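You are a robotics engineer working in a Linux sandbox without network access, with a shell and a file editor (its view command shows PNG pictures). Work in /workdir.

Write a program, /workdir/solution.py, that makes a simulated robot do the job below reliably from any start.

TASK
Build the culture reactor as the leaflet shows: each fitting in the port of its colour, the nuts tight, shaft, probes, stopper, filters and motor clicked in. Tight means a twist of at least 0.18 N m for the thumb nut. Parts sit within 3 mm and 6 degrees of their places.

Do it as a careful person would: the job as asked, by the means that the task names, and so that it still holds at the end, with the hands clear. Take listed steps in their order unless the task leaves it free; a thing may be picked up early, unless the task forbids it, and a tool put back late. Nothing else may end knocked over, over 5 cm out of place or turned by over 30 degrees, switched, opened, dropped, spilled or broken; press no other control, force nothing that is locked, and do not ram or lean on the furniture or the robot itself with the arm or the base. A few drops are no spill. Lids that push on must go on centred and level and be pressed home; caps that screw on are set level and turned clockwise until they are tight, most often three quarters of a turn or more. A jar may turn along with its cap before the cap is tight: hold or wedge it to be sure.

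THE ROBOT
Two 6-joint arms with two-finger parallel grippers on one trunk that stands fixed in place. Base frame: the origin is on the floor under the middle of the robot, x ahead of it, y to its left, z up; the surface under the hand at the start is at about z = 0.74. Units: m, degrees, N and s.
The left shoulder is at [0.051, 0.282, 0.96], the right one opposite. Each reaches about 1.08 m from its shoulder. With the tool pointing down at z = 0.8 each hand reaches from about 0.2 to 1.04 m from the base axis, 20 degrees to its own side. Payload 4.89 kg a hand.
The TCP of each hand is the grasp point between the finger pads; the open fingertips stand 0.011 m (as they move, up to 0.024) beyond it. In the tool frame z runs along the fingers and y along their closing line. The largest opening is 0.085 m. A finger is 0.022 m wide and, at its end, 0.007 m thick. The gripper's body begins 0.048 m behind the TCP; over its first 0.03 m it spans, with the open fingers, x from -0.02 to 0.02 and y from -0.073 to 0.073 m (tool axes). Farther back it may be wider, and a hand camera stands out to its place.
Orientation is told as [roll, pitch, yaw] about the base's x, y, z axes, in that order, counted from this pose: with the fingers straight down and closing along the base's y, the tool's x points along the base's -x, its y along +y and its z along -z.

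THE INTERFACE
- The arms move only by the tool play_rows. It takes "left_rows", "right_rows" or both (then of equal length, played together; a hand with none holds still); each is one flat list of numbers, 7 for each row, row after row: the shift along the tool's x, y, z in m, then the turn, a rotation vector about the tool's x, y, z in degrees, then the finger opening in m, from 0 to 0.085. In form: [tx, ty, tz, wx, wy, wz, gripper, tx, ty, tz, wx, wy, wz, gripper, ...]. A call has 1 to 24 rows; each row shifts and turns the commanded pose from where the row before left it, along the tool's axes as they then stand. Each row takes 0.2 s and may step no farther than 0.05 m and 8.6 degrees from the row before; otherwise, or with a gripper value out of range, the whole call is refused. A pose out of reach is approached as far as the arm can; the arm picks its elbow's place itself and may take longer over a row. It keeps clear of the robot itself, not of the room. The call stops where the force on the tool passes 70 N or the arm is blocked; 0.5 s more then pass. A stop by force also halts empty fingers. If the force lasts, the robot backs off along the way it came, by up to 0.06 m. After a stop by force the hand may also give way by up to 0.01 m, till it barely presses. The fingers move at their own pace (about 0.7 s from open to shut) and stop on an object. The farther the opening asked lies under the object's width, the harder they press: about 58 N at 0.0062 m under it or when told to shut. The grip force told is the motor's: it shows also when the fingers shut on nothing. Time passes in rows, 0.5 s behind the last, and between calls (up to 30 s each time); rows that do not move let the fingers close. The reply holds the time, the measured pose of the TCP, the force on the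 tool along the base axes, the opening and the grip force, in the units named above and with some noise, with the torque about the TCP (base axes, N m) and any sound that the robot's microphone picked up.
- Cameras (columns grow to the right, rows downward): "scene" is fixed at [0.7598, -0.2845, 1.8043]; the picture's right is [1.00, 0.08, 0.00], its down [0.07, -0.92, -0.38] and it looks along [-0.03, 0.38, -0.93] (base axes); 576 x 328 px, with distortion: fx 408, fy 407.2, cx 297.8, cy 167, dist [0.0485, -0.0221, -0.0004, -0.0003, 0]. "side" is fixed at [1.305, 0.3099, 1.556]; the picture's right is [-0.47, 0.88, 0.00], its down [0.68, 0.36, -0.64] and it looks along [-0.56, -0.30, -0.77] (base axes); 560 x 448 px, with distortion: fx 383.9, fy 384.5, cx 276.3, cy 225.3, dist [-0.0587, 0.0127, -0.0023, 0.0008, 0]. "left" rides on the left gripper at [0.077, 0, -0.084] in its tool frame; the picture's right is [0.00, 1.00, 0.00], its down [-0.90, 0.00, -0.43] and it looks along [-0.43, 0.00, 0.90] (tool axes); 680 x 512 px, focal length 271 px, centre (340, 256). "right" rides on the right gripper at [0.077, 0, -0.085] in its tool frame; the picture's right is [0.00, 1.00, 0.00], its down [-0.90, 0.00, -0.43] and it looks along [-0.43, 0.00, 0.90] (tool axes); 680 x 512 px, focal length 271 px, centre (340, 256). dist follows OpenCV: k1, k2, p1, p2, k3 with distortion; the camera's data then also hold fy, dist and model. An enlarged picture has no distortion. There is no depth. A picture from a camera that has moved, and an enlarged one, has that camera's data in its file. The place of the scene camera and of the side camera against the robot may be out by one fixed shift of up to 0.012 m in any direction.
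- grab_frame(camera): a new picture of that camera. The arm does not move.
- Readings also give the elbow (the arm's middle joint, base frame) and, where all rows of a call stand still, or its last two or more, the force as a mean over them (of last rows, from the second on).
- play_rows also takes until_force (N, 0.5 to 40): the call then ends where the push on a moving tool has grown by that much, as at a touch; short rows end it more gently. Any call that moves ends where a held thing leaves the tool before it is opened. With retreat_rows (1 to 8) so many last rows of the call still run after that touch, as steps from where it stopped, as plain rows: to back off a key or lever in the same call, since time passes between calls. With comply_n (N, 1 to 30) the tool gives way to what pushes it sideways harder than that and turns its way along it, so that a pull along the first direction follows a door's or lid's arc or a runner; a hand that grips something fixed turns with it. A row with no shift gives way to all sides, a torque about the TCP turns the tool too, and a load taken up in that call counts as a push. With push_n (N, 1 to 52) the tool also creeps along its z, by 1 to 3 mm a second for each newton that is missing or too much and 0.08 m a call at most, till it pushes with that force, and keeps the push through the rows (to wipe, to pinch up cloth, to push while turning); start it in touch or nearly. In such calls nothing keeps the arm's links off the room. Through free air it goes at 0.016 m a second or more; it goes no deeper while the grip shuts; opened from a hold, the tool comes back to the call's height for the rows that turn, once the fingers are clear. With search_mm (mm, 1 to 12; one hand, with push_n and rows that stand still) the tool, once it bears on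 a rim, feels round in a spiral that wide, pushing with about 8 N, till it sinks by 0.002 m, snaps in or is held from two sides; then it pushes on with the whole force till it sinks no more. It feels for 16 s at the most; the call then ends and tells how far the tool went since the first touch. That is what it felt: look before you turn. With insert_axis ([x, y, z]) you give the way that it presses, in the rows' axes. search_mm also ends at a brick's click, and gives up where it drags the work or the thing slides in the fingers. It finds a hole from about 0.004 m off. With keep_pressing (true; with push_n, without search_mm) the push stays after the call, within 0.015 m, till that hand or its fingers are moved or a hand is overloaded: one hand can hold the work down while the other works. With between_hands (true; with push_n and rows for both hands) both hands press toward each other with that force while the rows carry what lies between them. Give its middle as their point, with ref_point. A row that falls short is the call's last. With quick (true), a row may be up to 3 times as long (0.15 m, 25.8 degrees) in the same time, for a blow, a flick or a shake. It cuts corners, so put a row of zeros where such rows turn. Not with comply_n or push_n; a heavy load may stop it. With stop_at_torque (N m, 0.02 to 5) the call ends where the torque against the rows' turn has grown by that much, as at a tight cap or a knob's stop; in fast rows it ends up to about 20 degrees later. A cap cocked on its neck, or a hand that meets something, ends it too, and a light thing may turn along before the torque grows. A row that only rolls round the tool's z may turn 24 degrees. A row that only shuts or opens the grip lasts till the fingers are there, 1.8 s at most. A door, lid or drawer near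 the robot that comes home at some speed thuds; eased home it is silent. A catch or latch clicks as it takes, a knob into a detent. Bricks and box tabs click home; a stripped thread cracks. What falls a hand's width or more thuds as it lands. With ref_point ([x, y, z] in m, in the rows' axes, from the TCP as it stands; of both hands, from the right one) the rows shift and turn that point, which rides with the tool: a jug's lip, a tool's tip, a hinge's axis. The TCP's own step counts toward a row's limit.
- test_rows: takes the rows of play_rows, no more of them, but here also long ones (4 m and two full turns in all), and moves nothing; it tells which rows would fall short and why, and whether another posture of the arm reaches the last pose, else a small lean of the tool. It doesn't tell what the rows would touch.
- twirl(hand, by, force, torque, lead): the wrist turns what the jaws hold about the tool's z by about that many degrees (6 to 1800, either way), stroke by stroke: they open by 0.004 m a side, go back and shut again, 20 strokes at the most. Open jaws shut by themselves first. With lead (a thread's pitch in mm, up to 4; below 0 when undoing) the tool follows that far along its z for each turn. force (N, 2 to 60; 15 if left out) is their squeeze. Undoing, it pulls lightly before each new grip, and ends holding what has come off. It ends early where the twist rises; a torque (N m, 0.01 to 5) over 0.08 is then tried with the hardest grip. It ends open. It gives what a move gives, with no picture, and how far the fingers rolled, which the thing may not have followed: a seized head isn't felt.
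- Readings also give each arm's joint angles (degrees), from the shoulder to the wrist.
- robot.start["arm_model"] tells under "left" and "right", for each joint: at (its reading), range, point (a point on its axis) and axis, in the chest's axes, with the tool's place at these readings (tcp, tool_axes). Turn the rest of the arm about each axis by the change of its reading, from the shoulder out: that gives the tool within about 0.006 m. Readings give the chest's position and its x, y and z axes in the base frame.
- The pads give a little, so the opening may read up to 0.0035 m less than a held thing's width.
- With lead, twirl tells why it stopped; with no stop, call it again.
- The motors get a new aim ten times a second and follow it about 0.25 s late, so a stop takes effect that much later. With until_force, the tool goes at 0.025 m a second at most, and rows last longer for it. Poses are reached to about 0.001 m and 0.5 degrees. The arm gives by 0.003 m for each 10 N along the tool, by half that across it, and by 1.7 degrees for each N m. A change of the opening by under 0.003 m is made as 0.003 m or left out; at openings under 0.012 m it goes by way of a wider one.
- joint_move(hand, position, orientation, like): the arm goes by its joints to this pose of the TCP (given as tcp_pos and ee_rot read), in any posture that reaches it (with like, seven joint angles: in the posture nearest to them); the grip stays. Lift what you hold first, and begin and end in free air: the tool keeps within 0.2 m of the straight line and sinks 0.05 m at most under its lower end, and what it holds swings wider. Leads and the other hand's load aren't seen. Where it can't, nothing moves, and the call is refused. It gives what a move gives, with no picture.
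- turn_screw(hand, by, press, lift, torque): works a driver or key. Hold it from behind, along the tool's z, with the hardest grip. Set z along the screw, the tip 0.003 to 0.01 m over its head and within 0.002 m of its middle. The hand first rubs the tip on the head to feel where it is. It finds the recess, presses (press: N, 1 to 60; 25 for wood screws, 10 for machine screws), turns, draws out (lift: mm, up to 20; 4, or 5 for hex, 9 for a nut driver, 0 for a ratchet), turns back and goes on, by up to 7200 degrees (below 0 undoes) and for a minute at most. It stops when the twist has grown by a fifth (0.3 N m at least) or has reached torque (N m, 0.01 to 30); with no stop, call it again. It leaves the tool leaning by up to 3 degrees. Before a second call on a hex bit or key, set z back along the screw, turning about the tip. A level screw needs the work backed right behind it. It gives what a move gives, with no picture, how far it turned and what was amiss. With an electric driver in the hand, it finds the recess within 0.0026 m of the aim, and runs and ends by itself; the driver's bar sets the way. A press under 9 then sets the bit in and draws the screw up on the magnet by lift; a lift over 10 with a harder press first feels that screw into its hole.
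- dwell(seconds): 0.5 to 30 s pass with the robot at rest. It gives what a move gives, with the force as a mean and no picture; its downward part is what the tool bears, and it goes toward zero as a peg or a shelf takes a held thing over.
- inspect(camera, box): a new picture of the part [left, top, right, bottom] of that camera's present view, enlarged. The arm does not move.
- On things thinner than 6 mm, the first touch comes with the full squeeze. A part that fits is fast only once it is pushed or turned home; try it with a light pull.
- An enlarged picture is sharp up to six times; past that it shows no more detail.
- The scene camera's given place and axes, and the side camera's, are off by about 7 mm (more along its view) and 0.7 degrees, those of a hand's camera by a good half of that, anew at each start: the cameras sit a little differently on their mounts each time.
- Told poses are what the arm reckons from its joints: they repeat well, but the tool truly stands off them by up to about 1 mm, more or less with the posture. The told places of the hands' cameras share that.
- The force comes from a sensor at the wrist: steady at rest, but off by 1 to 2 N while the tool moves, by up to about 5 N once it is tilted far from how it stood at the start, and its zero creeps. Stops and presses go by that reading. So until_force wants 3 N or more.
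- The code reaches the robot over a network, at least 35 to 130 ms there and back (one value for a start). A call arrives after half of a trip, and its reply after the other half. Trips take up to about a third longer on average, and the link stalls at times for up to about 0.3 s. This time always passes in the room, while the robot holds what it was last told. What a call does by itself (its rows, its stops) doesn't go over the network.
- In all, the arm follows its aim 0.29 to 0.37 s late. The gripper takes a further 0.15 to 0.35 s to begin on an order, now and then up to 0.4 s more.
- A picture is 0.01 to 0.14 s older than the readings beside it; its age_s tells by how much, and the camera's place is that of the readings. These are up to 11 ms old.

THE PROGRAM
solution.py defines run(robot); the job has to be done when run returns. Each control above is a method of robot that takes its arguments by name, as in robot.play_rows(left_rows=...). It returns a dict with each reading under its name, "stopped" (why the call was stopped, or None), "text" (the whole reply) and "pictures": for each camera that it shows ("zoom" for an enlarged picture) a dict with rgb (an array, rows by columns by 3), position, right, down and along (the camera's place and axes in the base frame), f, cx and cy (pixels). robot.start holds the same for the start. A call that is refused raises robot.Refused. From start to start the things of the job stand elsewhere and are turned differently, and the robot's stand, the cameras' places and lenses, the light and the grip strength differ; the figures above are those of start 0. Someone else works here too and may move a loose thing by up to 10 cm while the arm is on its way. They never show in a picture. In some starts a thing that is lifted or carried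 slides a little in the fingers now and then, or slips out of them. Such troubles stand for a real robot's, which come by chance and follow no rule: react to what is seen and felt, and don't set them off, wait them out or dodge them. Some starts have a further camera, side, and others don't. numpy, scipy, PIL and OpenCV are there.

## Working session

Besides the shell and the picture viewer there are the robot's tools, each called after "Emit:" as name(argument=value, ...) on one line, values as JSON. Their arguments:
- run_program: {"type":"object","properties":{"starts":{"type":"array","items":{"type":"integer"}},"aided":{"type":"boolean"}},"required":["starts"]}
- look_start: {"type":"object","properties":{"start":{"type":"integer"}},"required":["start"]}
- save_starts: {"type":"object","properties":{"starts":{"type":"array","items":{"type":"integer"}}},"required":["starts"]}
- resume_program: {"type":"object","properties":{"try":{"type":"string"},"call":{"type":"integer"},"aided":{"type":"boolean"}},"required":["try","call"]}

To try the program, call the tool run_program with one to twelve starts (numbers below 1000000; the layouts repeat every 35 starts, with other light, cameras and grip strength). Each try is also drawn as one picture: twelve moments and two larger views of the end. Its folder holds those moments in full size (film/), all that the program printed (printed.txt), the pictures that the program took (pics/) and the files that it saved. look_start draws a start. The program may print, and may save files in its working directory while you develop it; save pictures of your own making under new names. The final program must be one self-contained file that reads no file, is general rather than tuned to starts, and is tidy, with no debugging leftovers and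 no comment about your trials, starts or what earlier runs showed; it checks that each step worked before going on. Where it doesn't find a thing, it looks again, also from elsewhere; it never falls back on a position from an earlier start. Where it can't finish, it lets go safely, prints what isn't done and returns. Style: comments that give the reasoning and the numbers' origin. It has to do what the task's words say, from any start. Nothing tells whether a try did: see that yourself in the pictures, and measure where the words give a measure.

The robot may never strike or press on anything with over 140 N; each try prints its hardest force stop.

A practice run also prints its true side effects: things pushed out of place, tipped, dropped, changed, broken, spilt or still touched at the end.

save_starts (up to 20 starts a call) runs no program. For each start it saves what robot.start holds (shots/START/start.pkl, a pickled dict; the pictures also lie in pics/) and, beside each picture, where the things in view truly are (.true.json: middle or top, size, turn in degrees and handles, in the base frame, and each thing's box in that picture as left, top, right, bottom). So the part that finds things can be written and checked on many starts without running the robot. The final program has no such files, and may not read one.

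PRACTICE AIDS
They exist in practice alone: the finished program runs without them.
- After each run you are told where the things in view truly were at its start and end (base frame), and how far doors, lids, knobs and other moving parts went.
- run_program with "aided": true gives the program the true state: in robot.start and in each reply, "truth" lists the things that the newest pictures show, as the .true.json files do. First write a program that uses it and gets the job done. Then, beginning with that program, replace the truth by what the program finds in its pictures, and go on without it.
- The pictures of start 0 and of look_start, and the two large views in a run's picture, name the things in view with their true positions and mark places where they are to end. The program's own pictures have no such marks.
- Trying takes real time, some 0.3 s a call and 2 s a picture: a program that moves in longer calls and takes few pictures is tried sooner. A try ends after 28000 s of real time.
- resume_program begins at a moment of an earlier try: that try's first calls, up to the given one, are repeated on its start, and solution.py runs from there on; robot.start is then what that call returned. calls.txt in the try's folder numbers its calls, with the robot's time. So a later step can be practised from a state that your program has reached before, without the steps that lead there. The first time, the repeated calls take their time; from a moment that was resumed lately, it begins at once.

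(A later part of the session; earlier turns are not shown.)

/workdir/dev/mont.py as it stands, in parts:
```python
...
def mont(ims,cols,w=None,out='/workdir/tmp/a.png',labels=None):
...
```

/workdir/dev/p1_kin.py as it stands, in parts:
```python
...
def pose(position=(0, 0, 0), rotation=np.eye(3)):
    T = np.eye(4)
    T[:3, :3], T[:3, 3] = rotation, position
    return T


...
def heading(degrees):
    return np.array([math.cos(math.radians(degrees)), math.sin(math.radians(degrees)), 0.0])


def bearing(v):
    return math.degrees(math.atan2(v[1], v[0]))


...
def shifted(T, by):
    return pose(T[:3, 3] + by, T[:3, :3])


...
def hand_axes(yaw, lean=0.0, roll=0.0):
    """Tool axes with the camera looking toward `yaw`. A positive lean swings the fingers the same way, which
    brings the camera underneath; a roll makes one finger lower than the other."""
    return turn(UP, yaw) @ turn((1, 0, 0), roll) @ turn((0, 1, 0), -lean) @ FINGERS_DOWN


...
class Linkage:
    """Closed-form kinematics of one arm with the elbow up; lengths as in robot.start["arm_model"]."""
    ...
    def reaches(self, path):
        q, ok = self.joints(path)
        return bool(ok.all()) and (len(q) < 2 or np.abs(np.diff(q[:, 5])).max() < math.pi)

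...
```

```bash
cd /workdir; ls; ls dev data runs tmp; free -m; nproc
```

```text
data
dev
pics
runs
shots
solution.py
start0
tmp
data:
ov_16.pkl
ov_22.pkl
ov_9.pkl

dev:
__pycache__
c1.py
c2.py
c3.py
c4.py
d_survey.py
e1.py
e2.py
e3.py
e4.py
e5.py
last.sh
lib0.py
lib1.py
mont.py
p1_kin.py
showlog.py
vis0.py

runs:
003_start7
004_start0
005_start0
006_start7
007_start7
008_start7
009_start0
009_start1
009_start13
009_start16
009_start22
009_start31
009_start4
009_start9

tmp:
a.png
b.png
cal0.npy
cal7.npy
e3.pkl
e4.pkl
e5.pkl
sc0.png
sc1.png
sc2.png
survey.pkl
               total        used        free      shared  buff/cache   available
Mem:            3984         340        3674          13         189        3644
Swap:              0           0           0
2
```

```bash
cd /workdir/dev; cat p1_kin.py; cat d_survey.py; cat lib0.py lib1.py
```

```text
import math

import cv2
import numpy as np
from scipy import ndimage
from scipy.optimize import least_squares
from scipy.spatial import ConvexHull
from scipy.spatial.transform import Rotation

MM = 0.001
UP = np.array([0.0, 0.0, 1.0])
TABLE = 0.74  # height of the bench, from the task's description


# ---------------------------------------------------------------- poses
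# A pose is a 4 x 4 matrix; a stack of them is a path.

def pose(position=(0, 0, 0), rotation=np.eye(3)):
    T = np.eye(4)
    T[:3, :3], T[:3, 3] = rotation, position
    return T


def turn(axis, degrees):
    return Rotation.from_rotvec(np.radians(degrees) * unit(axis)).as_matrix()


def unit(v):
    v = np.asarray(v, float)
    return v / np.maximum(np.linalg.norm(v, axis=-1, keepdims=True), 1e-12)


def heading(degrees):
    return np.array([math.cos(math.radians(degrees)), math.sin(math.radians(degrees)), 0.0])


def bearing(v):
    return math.degrees(math.atan2(v[1], v[0]))


def angle(a, b):
    return math.degrees(math.acos(np.clip(unit(a) @ unit(b), -1, 1)))


def wrap(degrees):
    return (degrees + 180) % 360 - 180


def inverse(T):
    return pose(-T[:3, :3].T @ T[:3, 3], T[:3, :3].T)


def apply(T, points):
    return np.asarray(points) @ T[:3, :3].T + T[:3, 3]


def shifted(T, by):
    return pose(T[:3, 3] + by, T[:3, :3])


def standing(x, y, z=TABLE, yaw=0.0):
    return pose((x, y, z), turn(UP, yaw))


def flat_distance(a, b):
    return math.hypot(a[0] - b[0], a[1] - b[1])


def line(A, B, step=0.01, degrees=4.0):
    """The poses from A (left out) straight to B."""
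    w = Rotation.from_matrix(A[:3, :3].T @ B[:3, :3]).as_rotvec()
    d = B[:3, 3] - A[:3, 3]
    n = max(1, math.ceil(np.linalg.norm(d) / step - 1e-6), math.ceil(np.degrees(np.linalg.norm(w)) / degrees - 1e-6))
    k = np.arange(1, n + 1)[:, None] / n
    path = np.tile(np.eye(4), (n, 1, 1))
    path[:, :3, :3] = A[:3, :3] @ Rotation.from_rotvec(k * w).as_matrix()
    path[:, :3, 3] = A[:3, 3] + k * d
    return path


FINGERS_DOWN = np.diag([-1.0, 1.0, -1.0])  # the tool's axes at roll = pitch = yaw = 0


def hand_axes(yaw, lean=0.0, roll=0.0):
    """Tool axes with the camera looking toward `yaw`. A positive lean swings the fingers the same way, which
    brings the camera underneath; a roll makes one finger lower than the other."""
    return turn(UP, yaw) @ turn((1, 0, 0), roll) @ turn((0, 1, 0), -lean) @ FINGERS_DOWN


def tip_length(opening):
    """How far the fingertips stand beyond the TCP. The fingers swing on 57.5 mm links, which gives the
    11 mm (open) to 24 mm of the robot's description."""
    return math.sqrt(0.0575 ** 2 - (opening / 2 - 0.0057) ** 2) - 0.033


# ---------------------------------------------------------------- arm geometry

class Linkage:
    """Closed-form kinematics of one arm with the elbow up; lengths as in robot.start["arm_model"]."""
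    UPPER, FORE, SIDE, WRIST, TOOL = 0.425, 0.392, 0.134, 0.1, 0.242
    # Turn, shoulder, elbow, wrist pitch, wrist tilt and roll. The elbow stays 14 degrees from straight and the
    # wrist 30 from lined up, where the arm follows badly; the roll ends 3 degrees short of the allowed 170.
    LOW = np.radians([-165, -90, 14, -60, -60, -167])
    HIGH = np.radians([165, 108, 155, 268, 60, 167])

    def __init__(self, foot):
        self.foot = np.asarray(foot, float)
        self.side = -self.SIDE * np.sign(foot[1])  # the wrist sits toward the robot's middle

    def joints(self, path):
        """Joint angles for the poses, and whether each pose is within reach."""
        path = path.reshape(-1, 4, 4)
        W = path[:, :3, 3] - self.TOOL * path[:, :3, 2] - self.foot
        out = np.sqrt(np.maximum(W[:, 0] ** 2 + W[:, 1] ** 2 - self.SIDE ** 2, 1e-6))
        q = np.empty((len(path), 6))
        q[:, 0] = np.arctan2(W[:, 1], W[:, 0]) - np.arctan2(self.side, out)
        M = Rotation.from_euler('z', -q[:, :1]).as_matrix() @ path[:, :3, :3] @ FINGERS_DOWN
        pitch = np.arctan2(M[:, 0, 2], M[:, 2, 2])
        x, z = out - self.WRIST * np.cos(pitch), W[:, 2] + self.WRIST * np.sin(pitch)
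        bend = (x * x + z * z - self.UPPER ** 2 - self.FORE ** 2) / (2 * self.UPPER * self.FORE)
        q[:, 2] = np.arccos(np.clip(bend, -1, 1))
        q[:, 1] = np.arctan2(x, z) - np.arctan2(self.FORE * np.sin(q[:, 2]), self.UPPER + self.FORE * np.cos(q[:, 2]))
        q[:, 3] = q[:, 1] + q[:, 2] - pitch
        q[:, 4] = -np.arcsin(np.clip(M[:, 1, 2], -1, 1))
        q[:, 5] = np.arctan2(M[:, 1, 0], M[:, 1, 1])
        return q, ((q >= self.LOW) & (q <= self.HIGH)).all(1) & (out > 0.2)

    def reaches(self, path):
        q, ok = self.joints(path)
        return bool(ok.all()) and (len(q) < 2 or np.abs(np.diff(q[:, 5])).max() < math.pi)

    def chain(self, q):
        """Elbow, forearm's end, two wrist points and tool pose for rows of joint angles."""
        def in_plane(a):
            return np.stack([np.sin(a), 0 * a, np.cos(a)], 1)
        pitch = q[:, 1] + q[:, 2] - q[:, 3]
        elbow = self.UPPER * in_plane(q[:, 1])
        fore = elbow + self.FORE * in_plane(q[:, 1] + q[:, 2])
        first = fore + [0, self.side, 0]
        second = first + self.WRIST * in_plane(pitch + math.pi / 2)
        swing = Rotation.from_euler('z', q[:, :1])
        points = [swing.apply(p) + self.foot for p in (elbow, fore, first, second)]
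        path = np.tile(np.eye(4), (len(q), 1, 1))
        wrist = Rotation.from_euler('YXZ', np.stack([pitch, q[:, 4], q[:, 5]], 1))
        path[:, :3, :3] = (swing * wrist).as_matrix() @ FINGERS_DOWN
        path[:, :3, 3] = points[3] + self.TOOL * path[:, :3, 2]
        return points, path

    def sweep(self, A, B):
        """The poses from A (left out) to B with all joints moving evenly, so that none passes its limit."""
        (a, b), _ = self.joints(np.stack([A, B]))
        n = max(1, math.ceil(np.abs((b - a) * [3, 3, 3, 1.5, 1.5, 1]).max() / math.radians(4)))
        path = self.chain(a + (b - a) * np.arange(1, n + 1)[:, None] / n)[1]
        path[-1] = B
        return path
import sys, pickle; sys.path.insert(0, '/workdir/dev')
from p1_kin import *
import lib1
def run(robot):
    L, Rr = lib1.Arm1(robot, 'left'), lib1.Arm1(robot, 'right'); log = []
    Rr.move([Rr.p[0], Rr.p[1], 1.15]); Rr.jmove([.3, -.6, 1.2], hand_axes(-30)); L.move([L.p[0], L.p[1], 1.14])
    def shot(name, box):
        r = robot.inspect(camera='left', box=box); log.append(dict(name=name, p=L.p.copy(), R=L.R.copy(), pic=r['pictures']['zoom']))
    for x, y, yaw, lean in ((.45, .42, 0, 0), (.78, .5, 0, 12), (.78, .22, 0, 12), (.72, -.05, -10, 8), (.5, -.12, 0, 0), (.32, .08, 0, 0), (.6, .15, 0, 0)):
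        L.jmove([x, y, 1.13], hand_axes(yaw, lean)); L.move()
        for box in ([0, 0, 350, 300], [330, 0, 680, 300]): shot('over', box)
    C = np.array([*lib1.truth(robot.start, 'reactor base')[0]['centre'][:2], .85]); K = Linkage([.06, .42, .96]); b = bearing(C - K.foot)
    for yaw, h, back in ((0, .34, .2), (-80, .26, .0), (-160, .24, 0), (-160, .34, -.05), (160, .2, -.03), (80, .24, .0), (0, .2, .12)):
        T = pose(C + heading(b + yaw) * (.077 - back) + [0, 0, h - .084], hand_axes(b + yaw))
        while not K.reaches(T): T = shifted(T, -.01 * heading(b))
        L.jmove(T[:3, 3], T[:3, :3]); L.move(); r = L.zoom(C, h * 9); log.append(dict(name='ring', P=C, p=L.p.copy(), R=L.R.copy(), pic=r['pictures']['zoom']))
    import os
    pickle.dump(dict(log=log, truth=robot.start['truth']), open('/workdir/data/ov_%s.pkl' % os.getcwd().split('start')[-1], 'wb'))
import math, time, json, pickle
import numpy as np, cv2
from scipy.spatial.transform import Rotation as Rot
R0 = np.diag([-1., 1., -1.])
def rx(a): return Rot.from_euler('x', a, degrees=True).as_matrix()
def ry(a): return Rot.from_euler('y', a, degrees=True).as_matrix()
def rz(a): return Rot.from_euler('z', a, degrees=True).as_matrix()
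def from_rpy(e): return Rot.from_euler('xyz', e, degrees=True).as_matrix() @ R0
def to_rpy(R): return Rot.from_matrix(R @ R0.T).as_euler('xyz', degrees=True)
def tool(yaw, tilt=0.):
    "camera on the side -(cos yaw, sin yaw); tilt>0 leans fingers toward the camera side (camera on top)"
    return rz(yaw) @ ry(tilt) @ R0
def ik(hand, p, R):
    s = -1 if hand == 'left' else 1
    W = np.asarray(p) - 0.242 * R[:, 2] - np.array([0.06, -s * 0.42, 0.96])
    d = math.hypot(W[0], W[1])
    if d < 0.14: return None
    az = math.atan2(W[1], W[0]) - math.asin(s * 0.134 / d)
    M = rz(-math.degrees(az)) @ R @ R0
    r = -math.asin(M[1, 2]); pit = math.atan2(M[0, 2], M[2, 2]); y = math.atan2(M[1, 0], M[1, 1])
    x = math.sqrt(d * d - 0.134 ** 2) - 0.1 * math.cos(pit); z = W[2] + 0.1 * math.sin(pit)
    c = (x * x + z * z - 0.425 ** 2 - 0.392 ** 2) / (2 * 0.425 * 0.392)
    if abs(c) > 1: return None
    q4 = math.acos(c); q2 = math.atan2(x, z) - math.atan2(0.392 * math.sin(q4), 0.425 + 0.392 * math.cos(q4))
    return np.degrees([s * az, q2, 0, q4, q2 + q4 - pit, math.pi / 2 - s * r, -s * y])
class Arm:
    def __init__(self, robot, hand):
        self.robot, self.hand = robot, hand
        self.take(robot.start); self.grip = min(0.085, self.opening)
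    def take(self, r):
        h = self.hand; self.r = r
        self.p = np.array(r[h + '_tcp_pos']); self.R = from_rpy(r[h + '_ee_rot'])
        self.f = np.array(r[h + '_wrist_force']); self.tq = np.array(r[h + '_wrist_torque']); self.opening = r[h + '_opening']; self.q = np.array(r[h + '_joint angles'])
        return r
    def rows(self, rows, **kw):
        r = self.robot.play_rows(**{self.hand + '_rows': [float(x) for x in np.ravel(rows)]}, **kw)
        return self.take(r)
    def move(self, p=None, R=None, grip=None, step=0.045, turn=8., **kw):
        p = self.p if p is None else np.asarray(p, float); R = self.R if R is None else R
        if grip is not None: self.grip = grip
        w = Rot.from_matrix(self.R.T @ R).as_rotvec()
        n = max(1, math.ceil(np.linalg.norm(p - self.p) / step), math.ceil(np.degrees(np.linalg.norm(w)) / turn))
        rows = []; Rc = self.R; dp = (p - self.p) / n; dR = Rot.from_rotvec(w / n).as_matrix()
        for i in range(n):
            rows.append([*(Rc.T @ dp), *np.degrees(w / n), self.grip]); Rc = Rc @ dR
        for i in range(0, n, 24):
            r = self.rows(rows[i:i + 24], **kw)
            if r['stopped']: break
        return r
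    def jmove(self, p, R):
        q = ik(self.hand, p, R)
        return self.take(self.robot.joint_move(hand=self.hand, position=[float(x) for x in p], orientation=[float(x) for x in to_rpy(R)], like=[float(x) for x in q]))
    def show(self, tag=''):
        r = self.r
        print(tag, 't', r['t'], 'p', self.p, 'rpy', r[self.hand + '_ee_rot'], 'F', self.f, 'T', self.tq, 'o', self.opening, 'gf', r[self.hand + '_gripper_force'], 'stop', r['stopped'], {k: v for k, v in r.items() if not k.startswith(('left_', 'right_', 'chest', 'pictures', 'text', 'truth', 'stopped', 'arm_model')) and k != 't'})
    def zoom(self, P, k=4):
        pic = self.cam
        Pc = self.R.T @ (np.asarray(P) - self.p) - np.array([0.077, 0, -0.084])
        u = 340 + 270.8 * Pc[1] / (Pc @ [-.43, 0, .903]); v = 256 + 270.8 * (Pc @ [-.903, 0, -.43]) / (Pc @ [-.43, 0, .903])
        w, h = 340 / k, 256 / k
        u = min(max(u, w), 680 - w); v = min(max(v, h), 512 - h)
        return self.robot.inspect(camera=self.hand, box=[int(u - w), int(v - h), int(u + w), int(v + h)])
    cam = None
def truth(r, name):
    return [t for t in r['truth'] if t['name'] == name]
from lib0 import *
def tip(o): return 0.011 + math.sqrt(.0575**2 - (o/2 - .0057)**2) - .044
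class Arm1(Arm):
    def __init__(s, robot, hand):
        s.robot, s.hand = robot, hand
        r = robot.start if hand + '_tcp_pos' in robot.start else robot.dwell(seconds=0.5)
        s.take(r); s.grip = min(.085, s.opening) if r[hand + '_gripper_force'] < 5 else 0.; s.sync(); s.log = []
    def sync(s): s.cp, s.cR = s.p.copy(), s.R.copy()
    def move(s, p=None, R=None, grip=None, step=0.045, turn=8., still=0, **kw):
        p = s.cp if p is None else np.asarray(p, float); R = s.cR if R is None else R
        if grip is not None: s.grip = grip
        w = Rot.from_matrix(s.cR.T @ R).as_rotvec()
        n = max(1, math.ceil(np.linalg.norm(p - s.cp) / step), math.ceil(np.degrees(np.linalg.norm(w)) / turn))
        rows = []; Rc = s.cR; dp = (p - s.cp) / n; dR = Rot.from_rotvec(w / n).as_matrix()
        for i in range(n):
            rows.append([*(Rc.T @ dp), *np.degrees(w / n), s.grip]); Rc = Rc @ dR
        rows += [[0] * 6 + [s.grip]] * still
        s.cp, s.cR = p.copy(), R.copy()
        for i in range(0, len(rows), 24):
            r = s.rows(rows[i:i + 24], **kw)
            if r['stopped']: break
        if r['stopped'] or 'push_n' in kw or 'comply_n' in kw: s.sync()
        return r
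    def jmove(s, p, R):
        r = Arm.jmove(s, p, R); s.cp, s.cR = np.array(p, float), R.copy(); return r
    def show(s, tag=''):
        r = s.r; ex = [l for l in r['text'].split('\n') if not l.startswith(('left', 'right', 'chest', 't:', 'stops so'))]
        print(tag, 't', r['t'], 'p', s.p, 'e', np.round((s.p - s.cp) * 1e3, 1), r[s.hand + '_ee_rot'], 'F', s.f, 'T', s.tq, 'o', s.opening, 'gf', r[s.hand + '_gripper_force'], ' | '.join(ex))
    def shot(s, name, P, k):
        r = s.zoom(P, k); s.log.append(dict(name=name, P=P, p=s.p.copy(), R=s.R.copy(), o=s.opening, pic=r['pictures']['zoom'], truth=r.get('truth'))); return r
    def over(s, xy, R, z=1.0):
        if s.cp[2] < z - .005: s.move([s.cp[0], s.cp[1], z])
        s.jmove([xy[0], xy[1], z], R)
    def pick(s, xy, ztip, yaw, w, z=1.0, margin=.012):
        s.over(xy, tool(yaw), z); s.move([xy[0], xy[1], ztip + tip(w) + .03], grip=w + margin)
        s.move([xy[0], xy[1], ztip + tip(w)], step=.01, until_force=8); s.move(grip=0.); s.show('picked')
def side_zoom(robot, P, half=.1, cam='side', pics=None):
    pic = pickle.load(open('/workdir/shots/%d/start.pkl' % pics, 'rb'))['pictures'][cam]
    d = np.array(P) - pic['position']; z = d @ pic['along']; u = pic['cx'] + pic['f'] * (d @ pic['right']) / z; v = pic['cy'] + pic['f'] * (d @ pic['down']) / z; h = half * pic['f'] / z
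    return robot.inspect(camera=cam, box=[int(u - h), int(v - h), int(u + h), int(v + h)])
def tell(robot, *names):
    r = robot.grab_frame(camera='side')
    for n in names:
        for t in truth(r, n): print('   TRUE', n, t['centre'], t['yaw'], t['tilt'], t['foot_top_z'], {k: v for k, v in t.items() if k not in ('name', 'centre', 'yaw', 'tilt', 'foot_top_z', 'size', 'box')})
```

```bash
cd /workdir/dev; cat vis0.py c2.py mont.py showlog.py last.sh
```

```text
import numpy as np, cv2, math
from scipy.spatial.transform import Rotation as Rot
from scipy.optimize import least_squares
from scipy import ndimage as ndi
class View:
    def __init__(s, pic, cal=np.zeros(6)):
        s.rgb = pic['rgb']; s.f, s.cx, s.cy = pic['f'], pic['cx'], pic['cy']
        M = np.stack([pic['right'], pic['down'], pic['along']], 1); u, _, vt = np.linalg.svd(M)
        s.R0, s.p0 = u @ vt, np.array(pic['position']); s.set(cal)
    def set(s, cal):
        s.R = s.R0 @ Rot.from_rotvec(cal[3:]).as_matrix(); s.p = s.p0 + s.R0 @ cal[:3]; return s
    def proj(s, P):
        Q = (np.asarray(P) - s.p) @ s.R
        return Q[..., :2] / Q[..., 2:] * s.f + [s.cx, s.cy]
    def back(s, uv, z):
        uv = np.asarray(uv, float); d = np.concatenate([(uv - [s.cx, s.cy]) / s.f, np.ones(uv.shape[:-1] + (1,))], -1) @ s.R.T
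        return s.p + d * ((z - s.p[2]) / d[..., 2:])
    def warp(s, O, ex, ey, nx, ny):
        X, Y = np.meshgrid(np.arange(nx) - nx / 2, np.arange(ny) - ny / 2)
        uv = s.proj(np.asarray(O) + X[..., None] * ex + Y[..., None] * ey).astype(np.float32)
        return cv2.remap(s.rgb, uv[..., 0], uv[..., 1], cv2.INTER_CUBIC)
def circ(c, r, a):
    return np.stack([c[0] + r * np.cos(a), c[1] + r * np.sin(a), c[2] + 0 * a], -1)
def edges(img, uv, n, reach, sign=0):
    t = np.arange(-reach, reach + .01, .5)
    P = (uv[:, None] + t[None, :, None] * n[:, None]).astype(np.float32)
    S = cv2.remap(img, P[..., 0], P[..., 1], cv2.INTER_LINEAR, borderMode=cv2.BORDER_REPLICATE)
    g = ndi.gaussian_filter1d(S, 2, axis=1, order=1)
    g = np.abs(g) if sign == 0 else g * sign
    k = np.clip(g.argmax(1), 1, len(t) - 2); i = np.arange(len(k))
    a, b, c = g[i, k - 1], g[i, k], g[i, k + 1]
    off = t[k] + .5 * np.clip(.5 * (a - c) / np.minimum(a - 2 * b + c, -1e-9), -1, 1)
    ok = (uv[:, 0] > reach) & (uv[:, 0] < img.shape[1] - reach) & (uv[:, 1] > reach) & (uv[:, 1] < img.shape[0] - reach) & (k > 1) & (k < len(t) - 2)
    return uv + off[:, None] * n, b * ok
import pickle; from vis0 import *; from mont import mont
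A = np.linspace(0, 2 * np.pi, 90, endpoint=False)
def orange(v):
    f = cv2.GaussianBlur(v.rgb.astype(np.float32), (0, 0), .8); return f[..., 0] - f[..., 1]
def calib(log):
    V = [View(l['pic']) for l in log if l['name'] == 'ring']; x = np.r_[np.zeros(6), log[0]['P'][:2]]
    for reach in [30, 30, 15, 8, 4]:
        obs = []
        for v in V:
            for r, sg in ((.056, -1), (.0488, 1)):
                c = [*x[6:], .85]; v.set(x[:6]); uv = v.proj(circ(c, r, A)); t = v.proj(circ(c, r, A + .01)) - uv; n = t[:, ::-1] * [1, -1]; n /= np.linalg.norm(n, axis=1)[:, None]
                n *= np.sign(((v.proj(circ(c, r + .001, A)) - uv) * n).sum(1))[:, None]
                e, w = edges(orange(v), uv, n, reach, sg); obs.append((v, r, e, n, w > .4 * np.percentile(w, 70)))
        res = lambda x: np.concatenate([((v.set(x[:6]).proj(circ([*x[6:], .85], r, A)) - e) * n).sum(1) * w for v, r, e, n, w in obs] + [x[:3] / .005, x[3:6] / .01])
        s = least_squares(res, x, loss='cauchy', f_scale=max(1, reach / 8), x_scale=.001); x = s.x
    print(np.round(x[:3] * 1e3, 2), np.round(np.degrees(x[3:6]), 3), np.round(x[6:], 5), np.median(np.abs(s.fun)))
    return x[:6]
def grid(im, s, n, m, y0=0):
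    im = np.ascontiguousarray((255 * (im[:, :, ::-1] / 255.) ** .7).astype(np.uint8))
    for k in range(-200, 201, 1):
        u = int(round(n / 2 + k * .001 / s)); w = int(round(m / 2 - (k - y0) * .001 / s))
        L = 14 if k % 10 == 0 else 9 if k % 5 == 0 else 4
        cv2.line(im, (u, 0), (u, L), (0, 255, 255), 1); cv2.line(im, (0, w), (L, w), (0, 255, 255), 1); cv2.line(im, (n, w), (n - L, w), (0, 255, 255), 1)
        if k % 10 == 0:
            cv2.putText(im, str(k), (u - 8, 26), 0, .35, (0, 255, 255)); cv2.putText(im, str(k), (16, w + 4), 0, .35, (0, 255, 255))
    return im
def top(v, c, s=.0001, n=480, m=480, yaw=0):
    a = math.radians(yaw)
    return grid(v.warp(c, s * np.array([math.cos(a), math.sin(a), 0]), s * np.array([math.sin(a), -math.cos(a), 0]), n, m), s, n, m)
def side(v, c, zc, s=.0001, n=480, m=480):
    d = np.array(c[:2]) - v.p[:2]; d /= np.linalg.norm(d)
    return grid(v.warp([c[0], c[1], .74 + zc / 1000], s * np.array([d[1], -d[0], 0]), s * np.array([0, 0, -1.]), n, m), s, n, m, y0=zc)
def fitc(Vs, c, r, ch, sg, reaches=(12, 8, 4, 3), freez=True):
    x = np.array([*c, r]); x0 = x.copy()
    for reach in reaches:
        obs = []
        for v in Vs:
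            uv = v.proj(circ(x, x[3], A)); n = v.proj(circ(x, x[3], A + .01)) - uv; n = n[:, ::-1] * [1, -1]; n /= np.linalg.norm(n, axis=1)[:, None]
            n *= np.sign(((v.proj(circ(x, x[3] + .001, A)) - uv) * n).sum(1))[:, None]
            e, w = edges(ch(v), uv, n, reach, sg); obs.append((v, e, n, w > .3 * np.percentile(w, 70)))
        x = least_squares(lambda x: np.concatenate([((v.proj(circ(x, x[3], A)) - e) * n).sum(1) * w for v, e, n, w in obs] + [(x - x0) / [.01, .01, .01 if freez else 1e-6, .01]]), x, loss='cauchy', f_scale=reach / 5, x_scale=.001).x
    return x
def gray(v): return cv2.GaussianBlur(v.rgb.astype(np.float32).mean(2), (0, 0), .8)
import sys,cv2,numpy as np
def mont(ims,cols,w=None,out='/workdir/tmp/a.png',labels=None):
    ims=[cv2.imread(i) if isinstance(i,str) else i for i in ims]
    w=w or ims[0].shape[1]; h=int(ims[0].shape[0]*w/ims[0].shape[1])
    o=[]
    for k,i in enumerate(ims):
        s=min(w/i.shape[1],h/i.shape[0]); j=cv2.resize(i,(int(i.shape[1]*s),int(i.shape[0]*s)),interpolation=cv2.INTER_AREA if s<1 else cv2.INTER_CUBIC)
        c=np.zeros((h,w,3),np.uint8); c[:j.shape[0],:j.shape[1]]=j
        if labels: cv2.putText(c,str(labels[k]),(4,16),0,0.5,(0,255,255),1,cv2.LINE_AA)
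        o.append(c)
    while len(o)%cols: o.append(np.zeros((h,w,3),np.uint8))
    cv2.imwrite(out,np.vstack([np.hstack(o[r:r+cols]) for r in range(0,len(o),cols)]))
if __name__=='__main__':
    fs=sys.argv[3:]
    mont(fs,int(sys.argv[1]),int(sys.argv[2]),labels=[f.split('/')[-1][:-4] for f in fs])
import pickle,sys
from mont import mont
log=pickle.load(open('/workdir/tmp/'+sys.argv[1]+'.pkl','rb'))
mont([l['pic']['rgb'][:,:,::-1] for l in log],int(sys.argv[2]),int(sys.argv[3]),'/workdir/tmp/a.png',[f"{i} {l['name']}" for i,l in enumerate(log)])
#!/bin/bash
d=$(ls -d /workdir/runs/* | tail -1); echo $d; tail -1 $d/calls.txt
```

```bash
cd /workdir/runs; ls -la --time-style=full-iso . 009_start0 009_start9 009_start1; tail -3 009_start0/calls.txt; tail -3 009_start1/calls.txt;  tail -3 009_start9/calls.txt; ls -la --time-style=full-iso ../data; cd ../dev; python3 -c "
from p1_kin import *
import pickle
K=Linkage([.06,.42,.96])
for s in (0,1,4,9,13,16,22,31):
    import json,glob
    t=json.load(open(glob.glob('/workdir/shots/%d/pics/*scene.true.json'%s)[0]))
    t=t if isinstance(t,list) else t.get('things',t)
    C=np.array([*[x for x in t if x['name']=='reactor base'][0]['centre'][:2],.85]); b=bearing(C-K.foot); o=[]
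    for yaw, h, back in ((0, .34, .2), (-80, .26, .0), (-160, .24, 0), (-160, .34, -.05), (160, .2, -.03), (80, .24, .0), (0, .2, .12)):
        T = pose(C + heading(b + yaw) * (.077 - back) + [0, 0, h - .084], hand_axes(b + yaw)); n=0
        while not K.reaches(T) and n<500: T = shifted(T, -.01 * heading(b)); n+=1
        o.append(n)
    print(s,o)
"
```

```text
.:
total 64
drwxr-xr-x 16 agent agent 4096 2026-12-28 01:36:59.882477850 +0000 .
drwxr-xr-x  9 agent agent 4096 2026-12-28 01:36:05.094402237 +0000 ..
drwxr-xr-x  4 agent agent 4096 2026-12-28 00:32:44.122263315 +0000 003_start7
drwxr-xr-x  4 agent agent 4096 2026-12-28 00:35:55.018270292 +0000 004_start0
drwxr-xr-x  4 agent agent 4096 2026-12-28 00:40:07.514279520 +0000 005_start0
drwxr-xr-x  4 agent agent 4096 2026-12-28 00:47:09.502294944 +0000 006_start7
drwxr-xr-x  4 agent agent 4096 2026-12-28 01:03:15.166330238 +0000 007_start7
drwxr-xr-x  4 agent agent 4096 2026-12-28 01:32:25.138394198 +0000 008_start7
drwxr-xr-x  4 agent agent 4096 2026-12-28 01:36:43.654403647 +0000 009_start0
drwxr-xr-x  4 agent agent 4096 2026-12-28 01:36:59.186404214 +0000 009_start1
drwxr-xr-x  4 agent agent 4096 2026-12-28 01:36:43.110403627 +0000 009_start13
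drwxr-xr-x  4 agent agent 4096 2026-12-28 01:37:35.018405524 +0000 009_start16
drwxr-xr-x  4 agent agent 4096 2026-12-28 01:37:51.366406121 +0000 009_start22
drwxr-xr-x  4 agent agent 4096 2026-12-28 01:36:59.942404242 +0000 009_start31
drwxr-xr-x  4 agent agent 4096 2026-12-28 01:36:56.866404129 +0000 009_start4
drwxr-xr-x  4 agent agent 4096 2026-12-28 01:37:33.542405470 +0000 009_start9

009_start0:
total 20
drwxr-xr-x  4 agent agent 4096 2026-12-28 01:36:43.654403647 +0000 .
drwxr-xr-x 16 agent agent 4096 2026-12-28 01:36:59.882477850 +0000 ..
drwxr-xr-x  2 agent agent 4096 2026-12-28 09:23:23.615427023 +0000 .link
drwxr-xr-x  2 agent agent 4096 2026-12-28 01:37:15.602496363 +0000 pics
-rw-r--r--  1 agent agent    0 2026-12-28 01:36:43.590403644 +0000 printed.txt
-rw-r--r--  1 agent agent 1486 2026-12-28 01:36:43.233522543 +0000 solution.py

009_start1:
total 20
drwxr-xr-x  4 agent agent 4096 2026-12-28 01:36:59.186404214 +0000 .
drwxr-xr-x 16 agent agent 4096 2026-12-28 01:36:59.882477850 +0000 ..
drwxr-xr-x  2 agent agent 4096 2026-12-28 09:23:39.163427591 +0000 .link
drwxr-xr-x  2 agent agent 4096 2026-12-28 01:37:25.779987597 +0000 pics
-rw-r--r--  1 agent agent    0 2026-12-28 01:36:59.159491333 +0000 printed.txt
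-rw-r--r--  1 agent agent 1486 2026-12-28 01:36:58.824169633 +0000 solution.py

009_start9:
total 1392
drwxr-xr-x  4 agent agent    4096 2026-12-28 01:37:33.542405470 +0000 .
drwxr-xr-x 16 agent agent    4096 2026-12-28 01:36:59.882477850 +0000 ..
-rw-r--r--  1 agent agent     997 1970-01-01 00:00:00.000000000 +0000 calls.txt
drwxr-xr-x  2 agent agent    4096 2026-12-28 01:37:33.414405465 +0000 film
-rw-r--r--  1 agent agent 1397859 1970-01-01 00:00:00.000000000 +0000 film.png
drwxr-xr-x  2 agent agent    4096 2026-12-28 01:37:27.815045515 +0000 pics
-rw-r--r--  1 agent agent       0 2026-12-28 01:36:43.354923706 +0000 printed.txt
-rw-r--r--  1 agent agent    1486 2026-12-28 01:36:43.006374346 +0000 solution.py
50 59.3 s joint_move
51 60.2 s play_rows
52 60.3 s inspect
total 64316
drwxr-xr-x 2 agent agent     4096 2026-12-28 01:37:45.722405915 +0000 .
drwxr-xr-x 9 agent agent     4096 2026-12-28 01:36:05.094402237 +0000 ..
-rw-r--r-- 1 agent agent 21947927 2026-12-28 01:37:29.490405322 +0000 ov_16.pkl
-rw-r--r-- 1 agent agent 21947927 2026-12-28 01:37:45.758405916 +0000 ov_22.pkl
-rw-r--r-- 1 agent agent 21947927 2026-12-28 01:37:28.022405268 +0000 ov_9.pkl
0 [0, 0, 143, 500, 0, 0, 0]
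1 [0, 10, 500, 0, 0, 9, 1]
4 [0, 6, 500, 0, 0, 6, 0]
9 [0, 0, 130, 132, 0, 0, 0]
13 [0, 0, 500, 500, 0, 0, 0]
16 [0, 0, 117, 117, 0, 0, 0]
22 [0, 5, 129, 0, 0, 4, 0]
31 [0, 7, 500, 0, 0, 6, 0]tail: cannot open '009_start0/calls.txt' for reading: No such file or directory
tail: cannot open '009_start1/calls.txt' for reading: No such file or directory
```

```bash
cd /workdir/dev
python3 -c "
import pickle
from mont import mont
d=pickle.load(open('/workdir/data/ov_9.pkl','rb'))
log=d['log']
print(log[0]['pic']['rgb'].shape, log[0]['pic']['f'], log[0]['pic'].keys())
mont([l['pic']['rgb'][:,:,::-1] for l in log[:14]],4,490,'/workdir/tmp/a.png')
for t in d['truth']: print(t['name'],t['centre'],t['size'],t['yaw'],t['tilt'])
"
```

```text
(512, 680, 3) 462.1 dict_keys(['position', 'right', 'down', 'along', 'f', 'cx', 'cy', 'age_s', 'rgb'])
reactor base [0.723, 0.031, 0.806] [0.17, 0.18, 0.132] -96.0 0
steel impeller [0.88, -0.056, 0.75] [0.04, 0.035, 0.019] 124.0 0
spacer sleeve [0.923, 0.146, 0.75] [0.017, 0.017, 0.02] 170.0 0
plastic impeller [0.729, 0.197, 0.75] [0.033, 0.038, 0.019] 74.0 0
drive coupling [0.464, 0.107, 0.749] [0.02, 0.019, 0.018] 46.0 0
head plate [1.065, 0.13, 0.752] [0.149, 0.15, 0.024] -128.0 0
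air pipe [0.517, -0.119, 0.804] [0.018, 0.018, 0.121] 156.0 0
vent condenser [0.579, -0.093, 0.787] [0.021, 0.021, 0.086] 156.0 0
stirrer shaft [0.475, -0.101, 0.804] [0.01, 0.01, 0.121] 156.0 0
thumb nut [0.876, 0.189, 0.749] [0.026, 0.026, 0.018] 64.0 0
thumb nut [0.632, 0.17, 0.749] [0.026, 0.026, 0.018] -54.0 0
thumb nut [0.801, 0.258, 0.749] [0.026, 0.026, 0.018] -82.0 0
acidity probe [0.536, -0.075, 0.799] [0.018, 0.018, 0.11] 156.0 0
oxygen probe [0.559, -0.137, 0.799] [0.018, 0.018, 0.11] 156.0 0
temperature probe [0.494, -0.057, 0.794] [0.018, 0.018, 0.1] 156.0 0
blanking stopper [0.332, 0.08, 0.749] [0.018, 0.018, 0.034] 15.0 90
```

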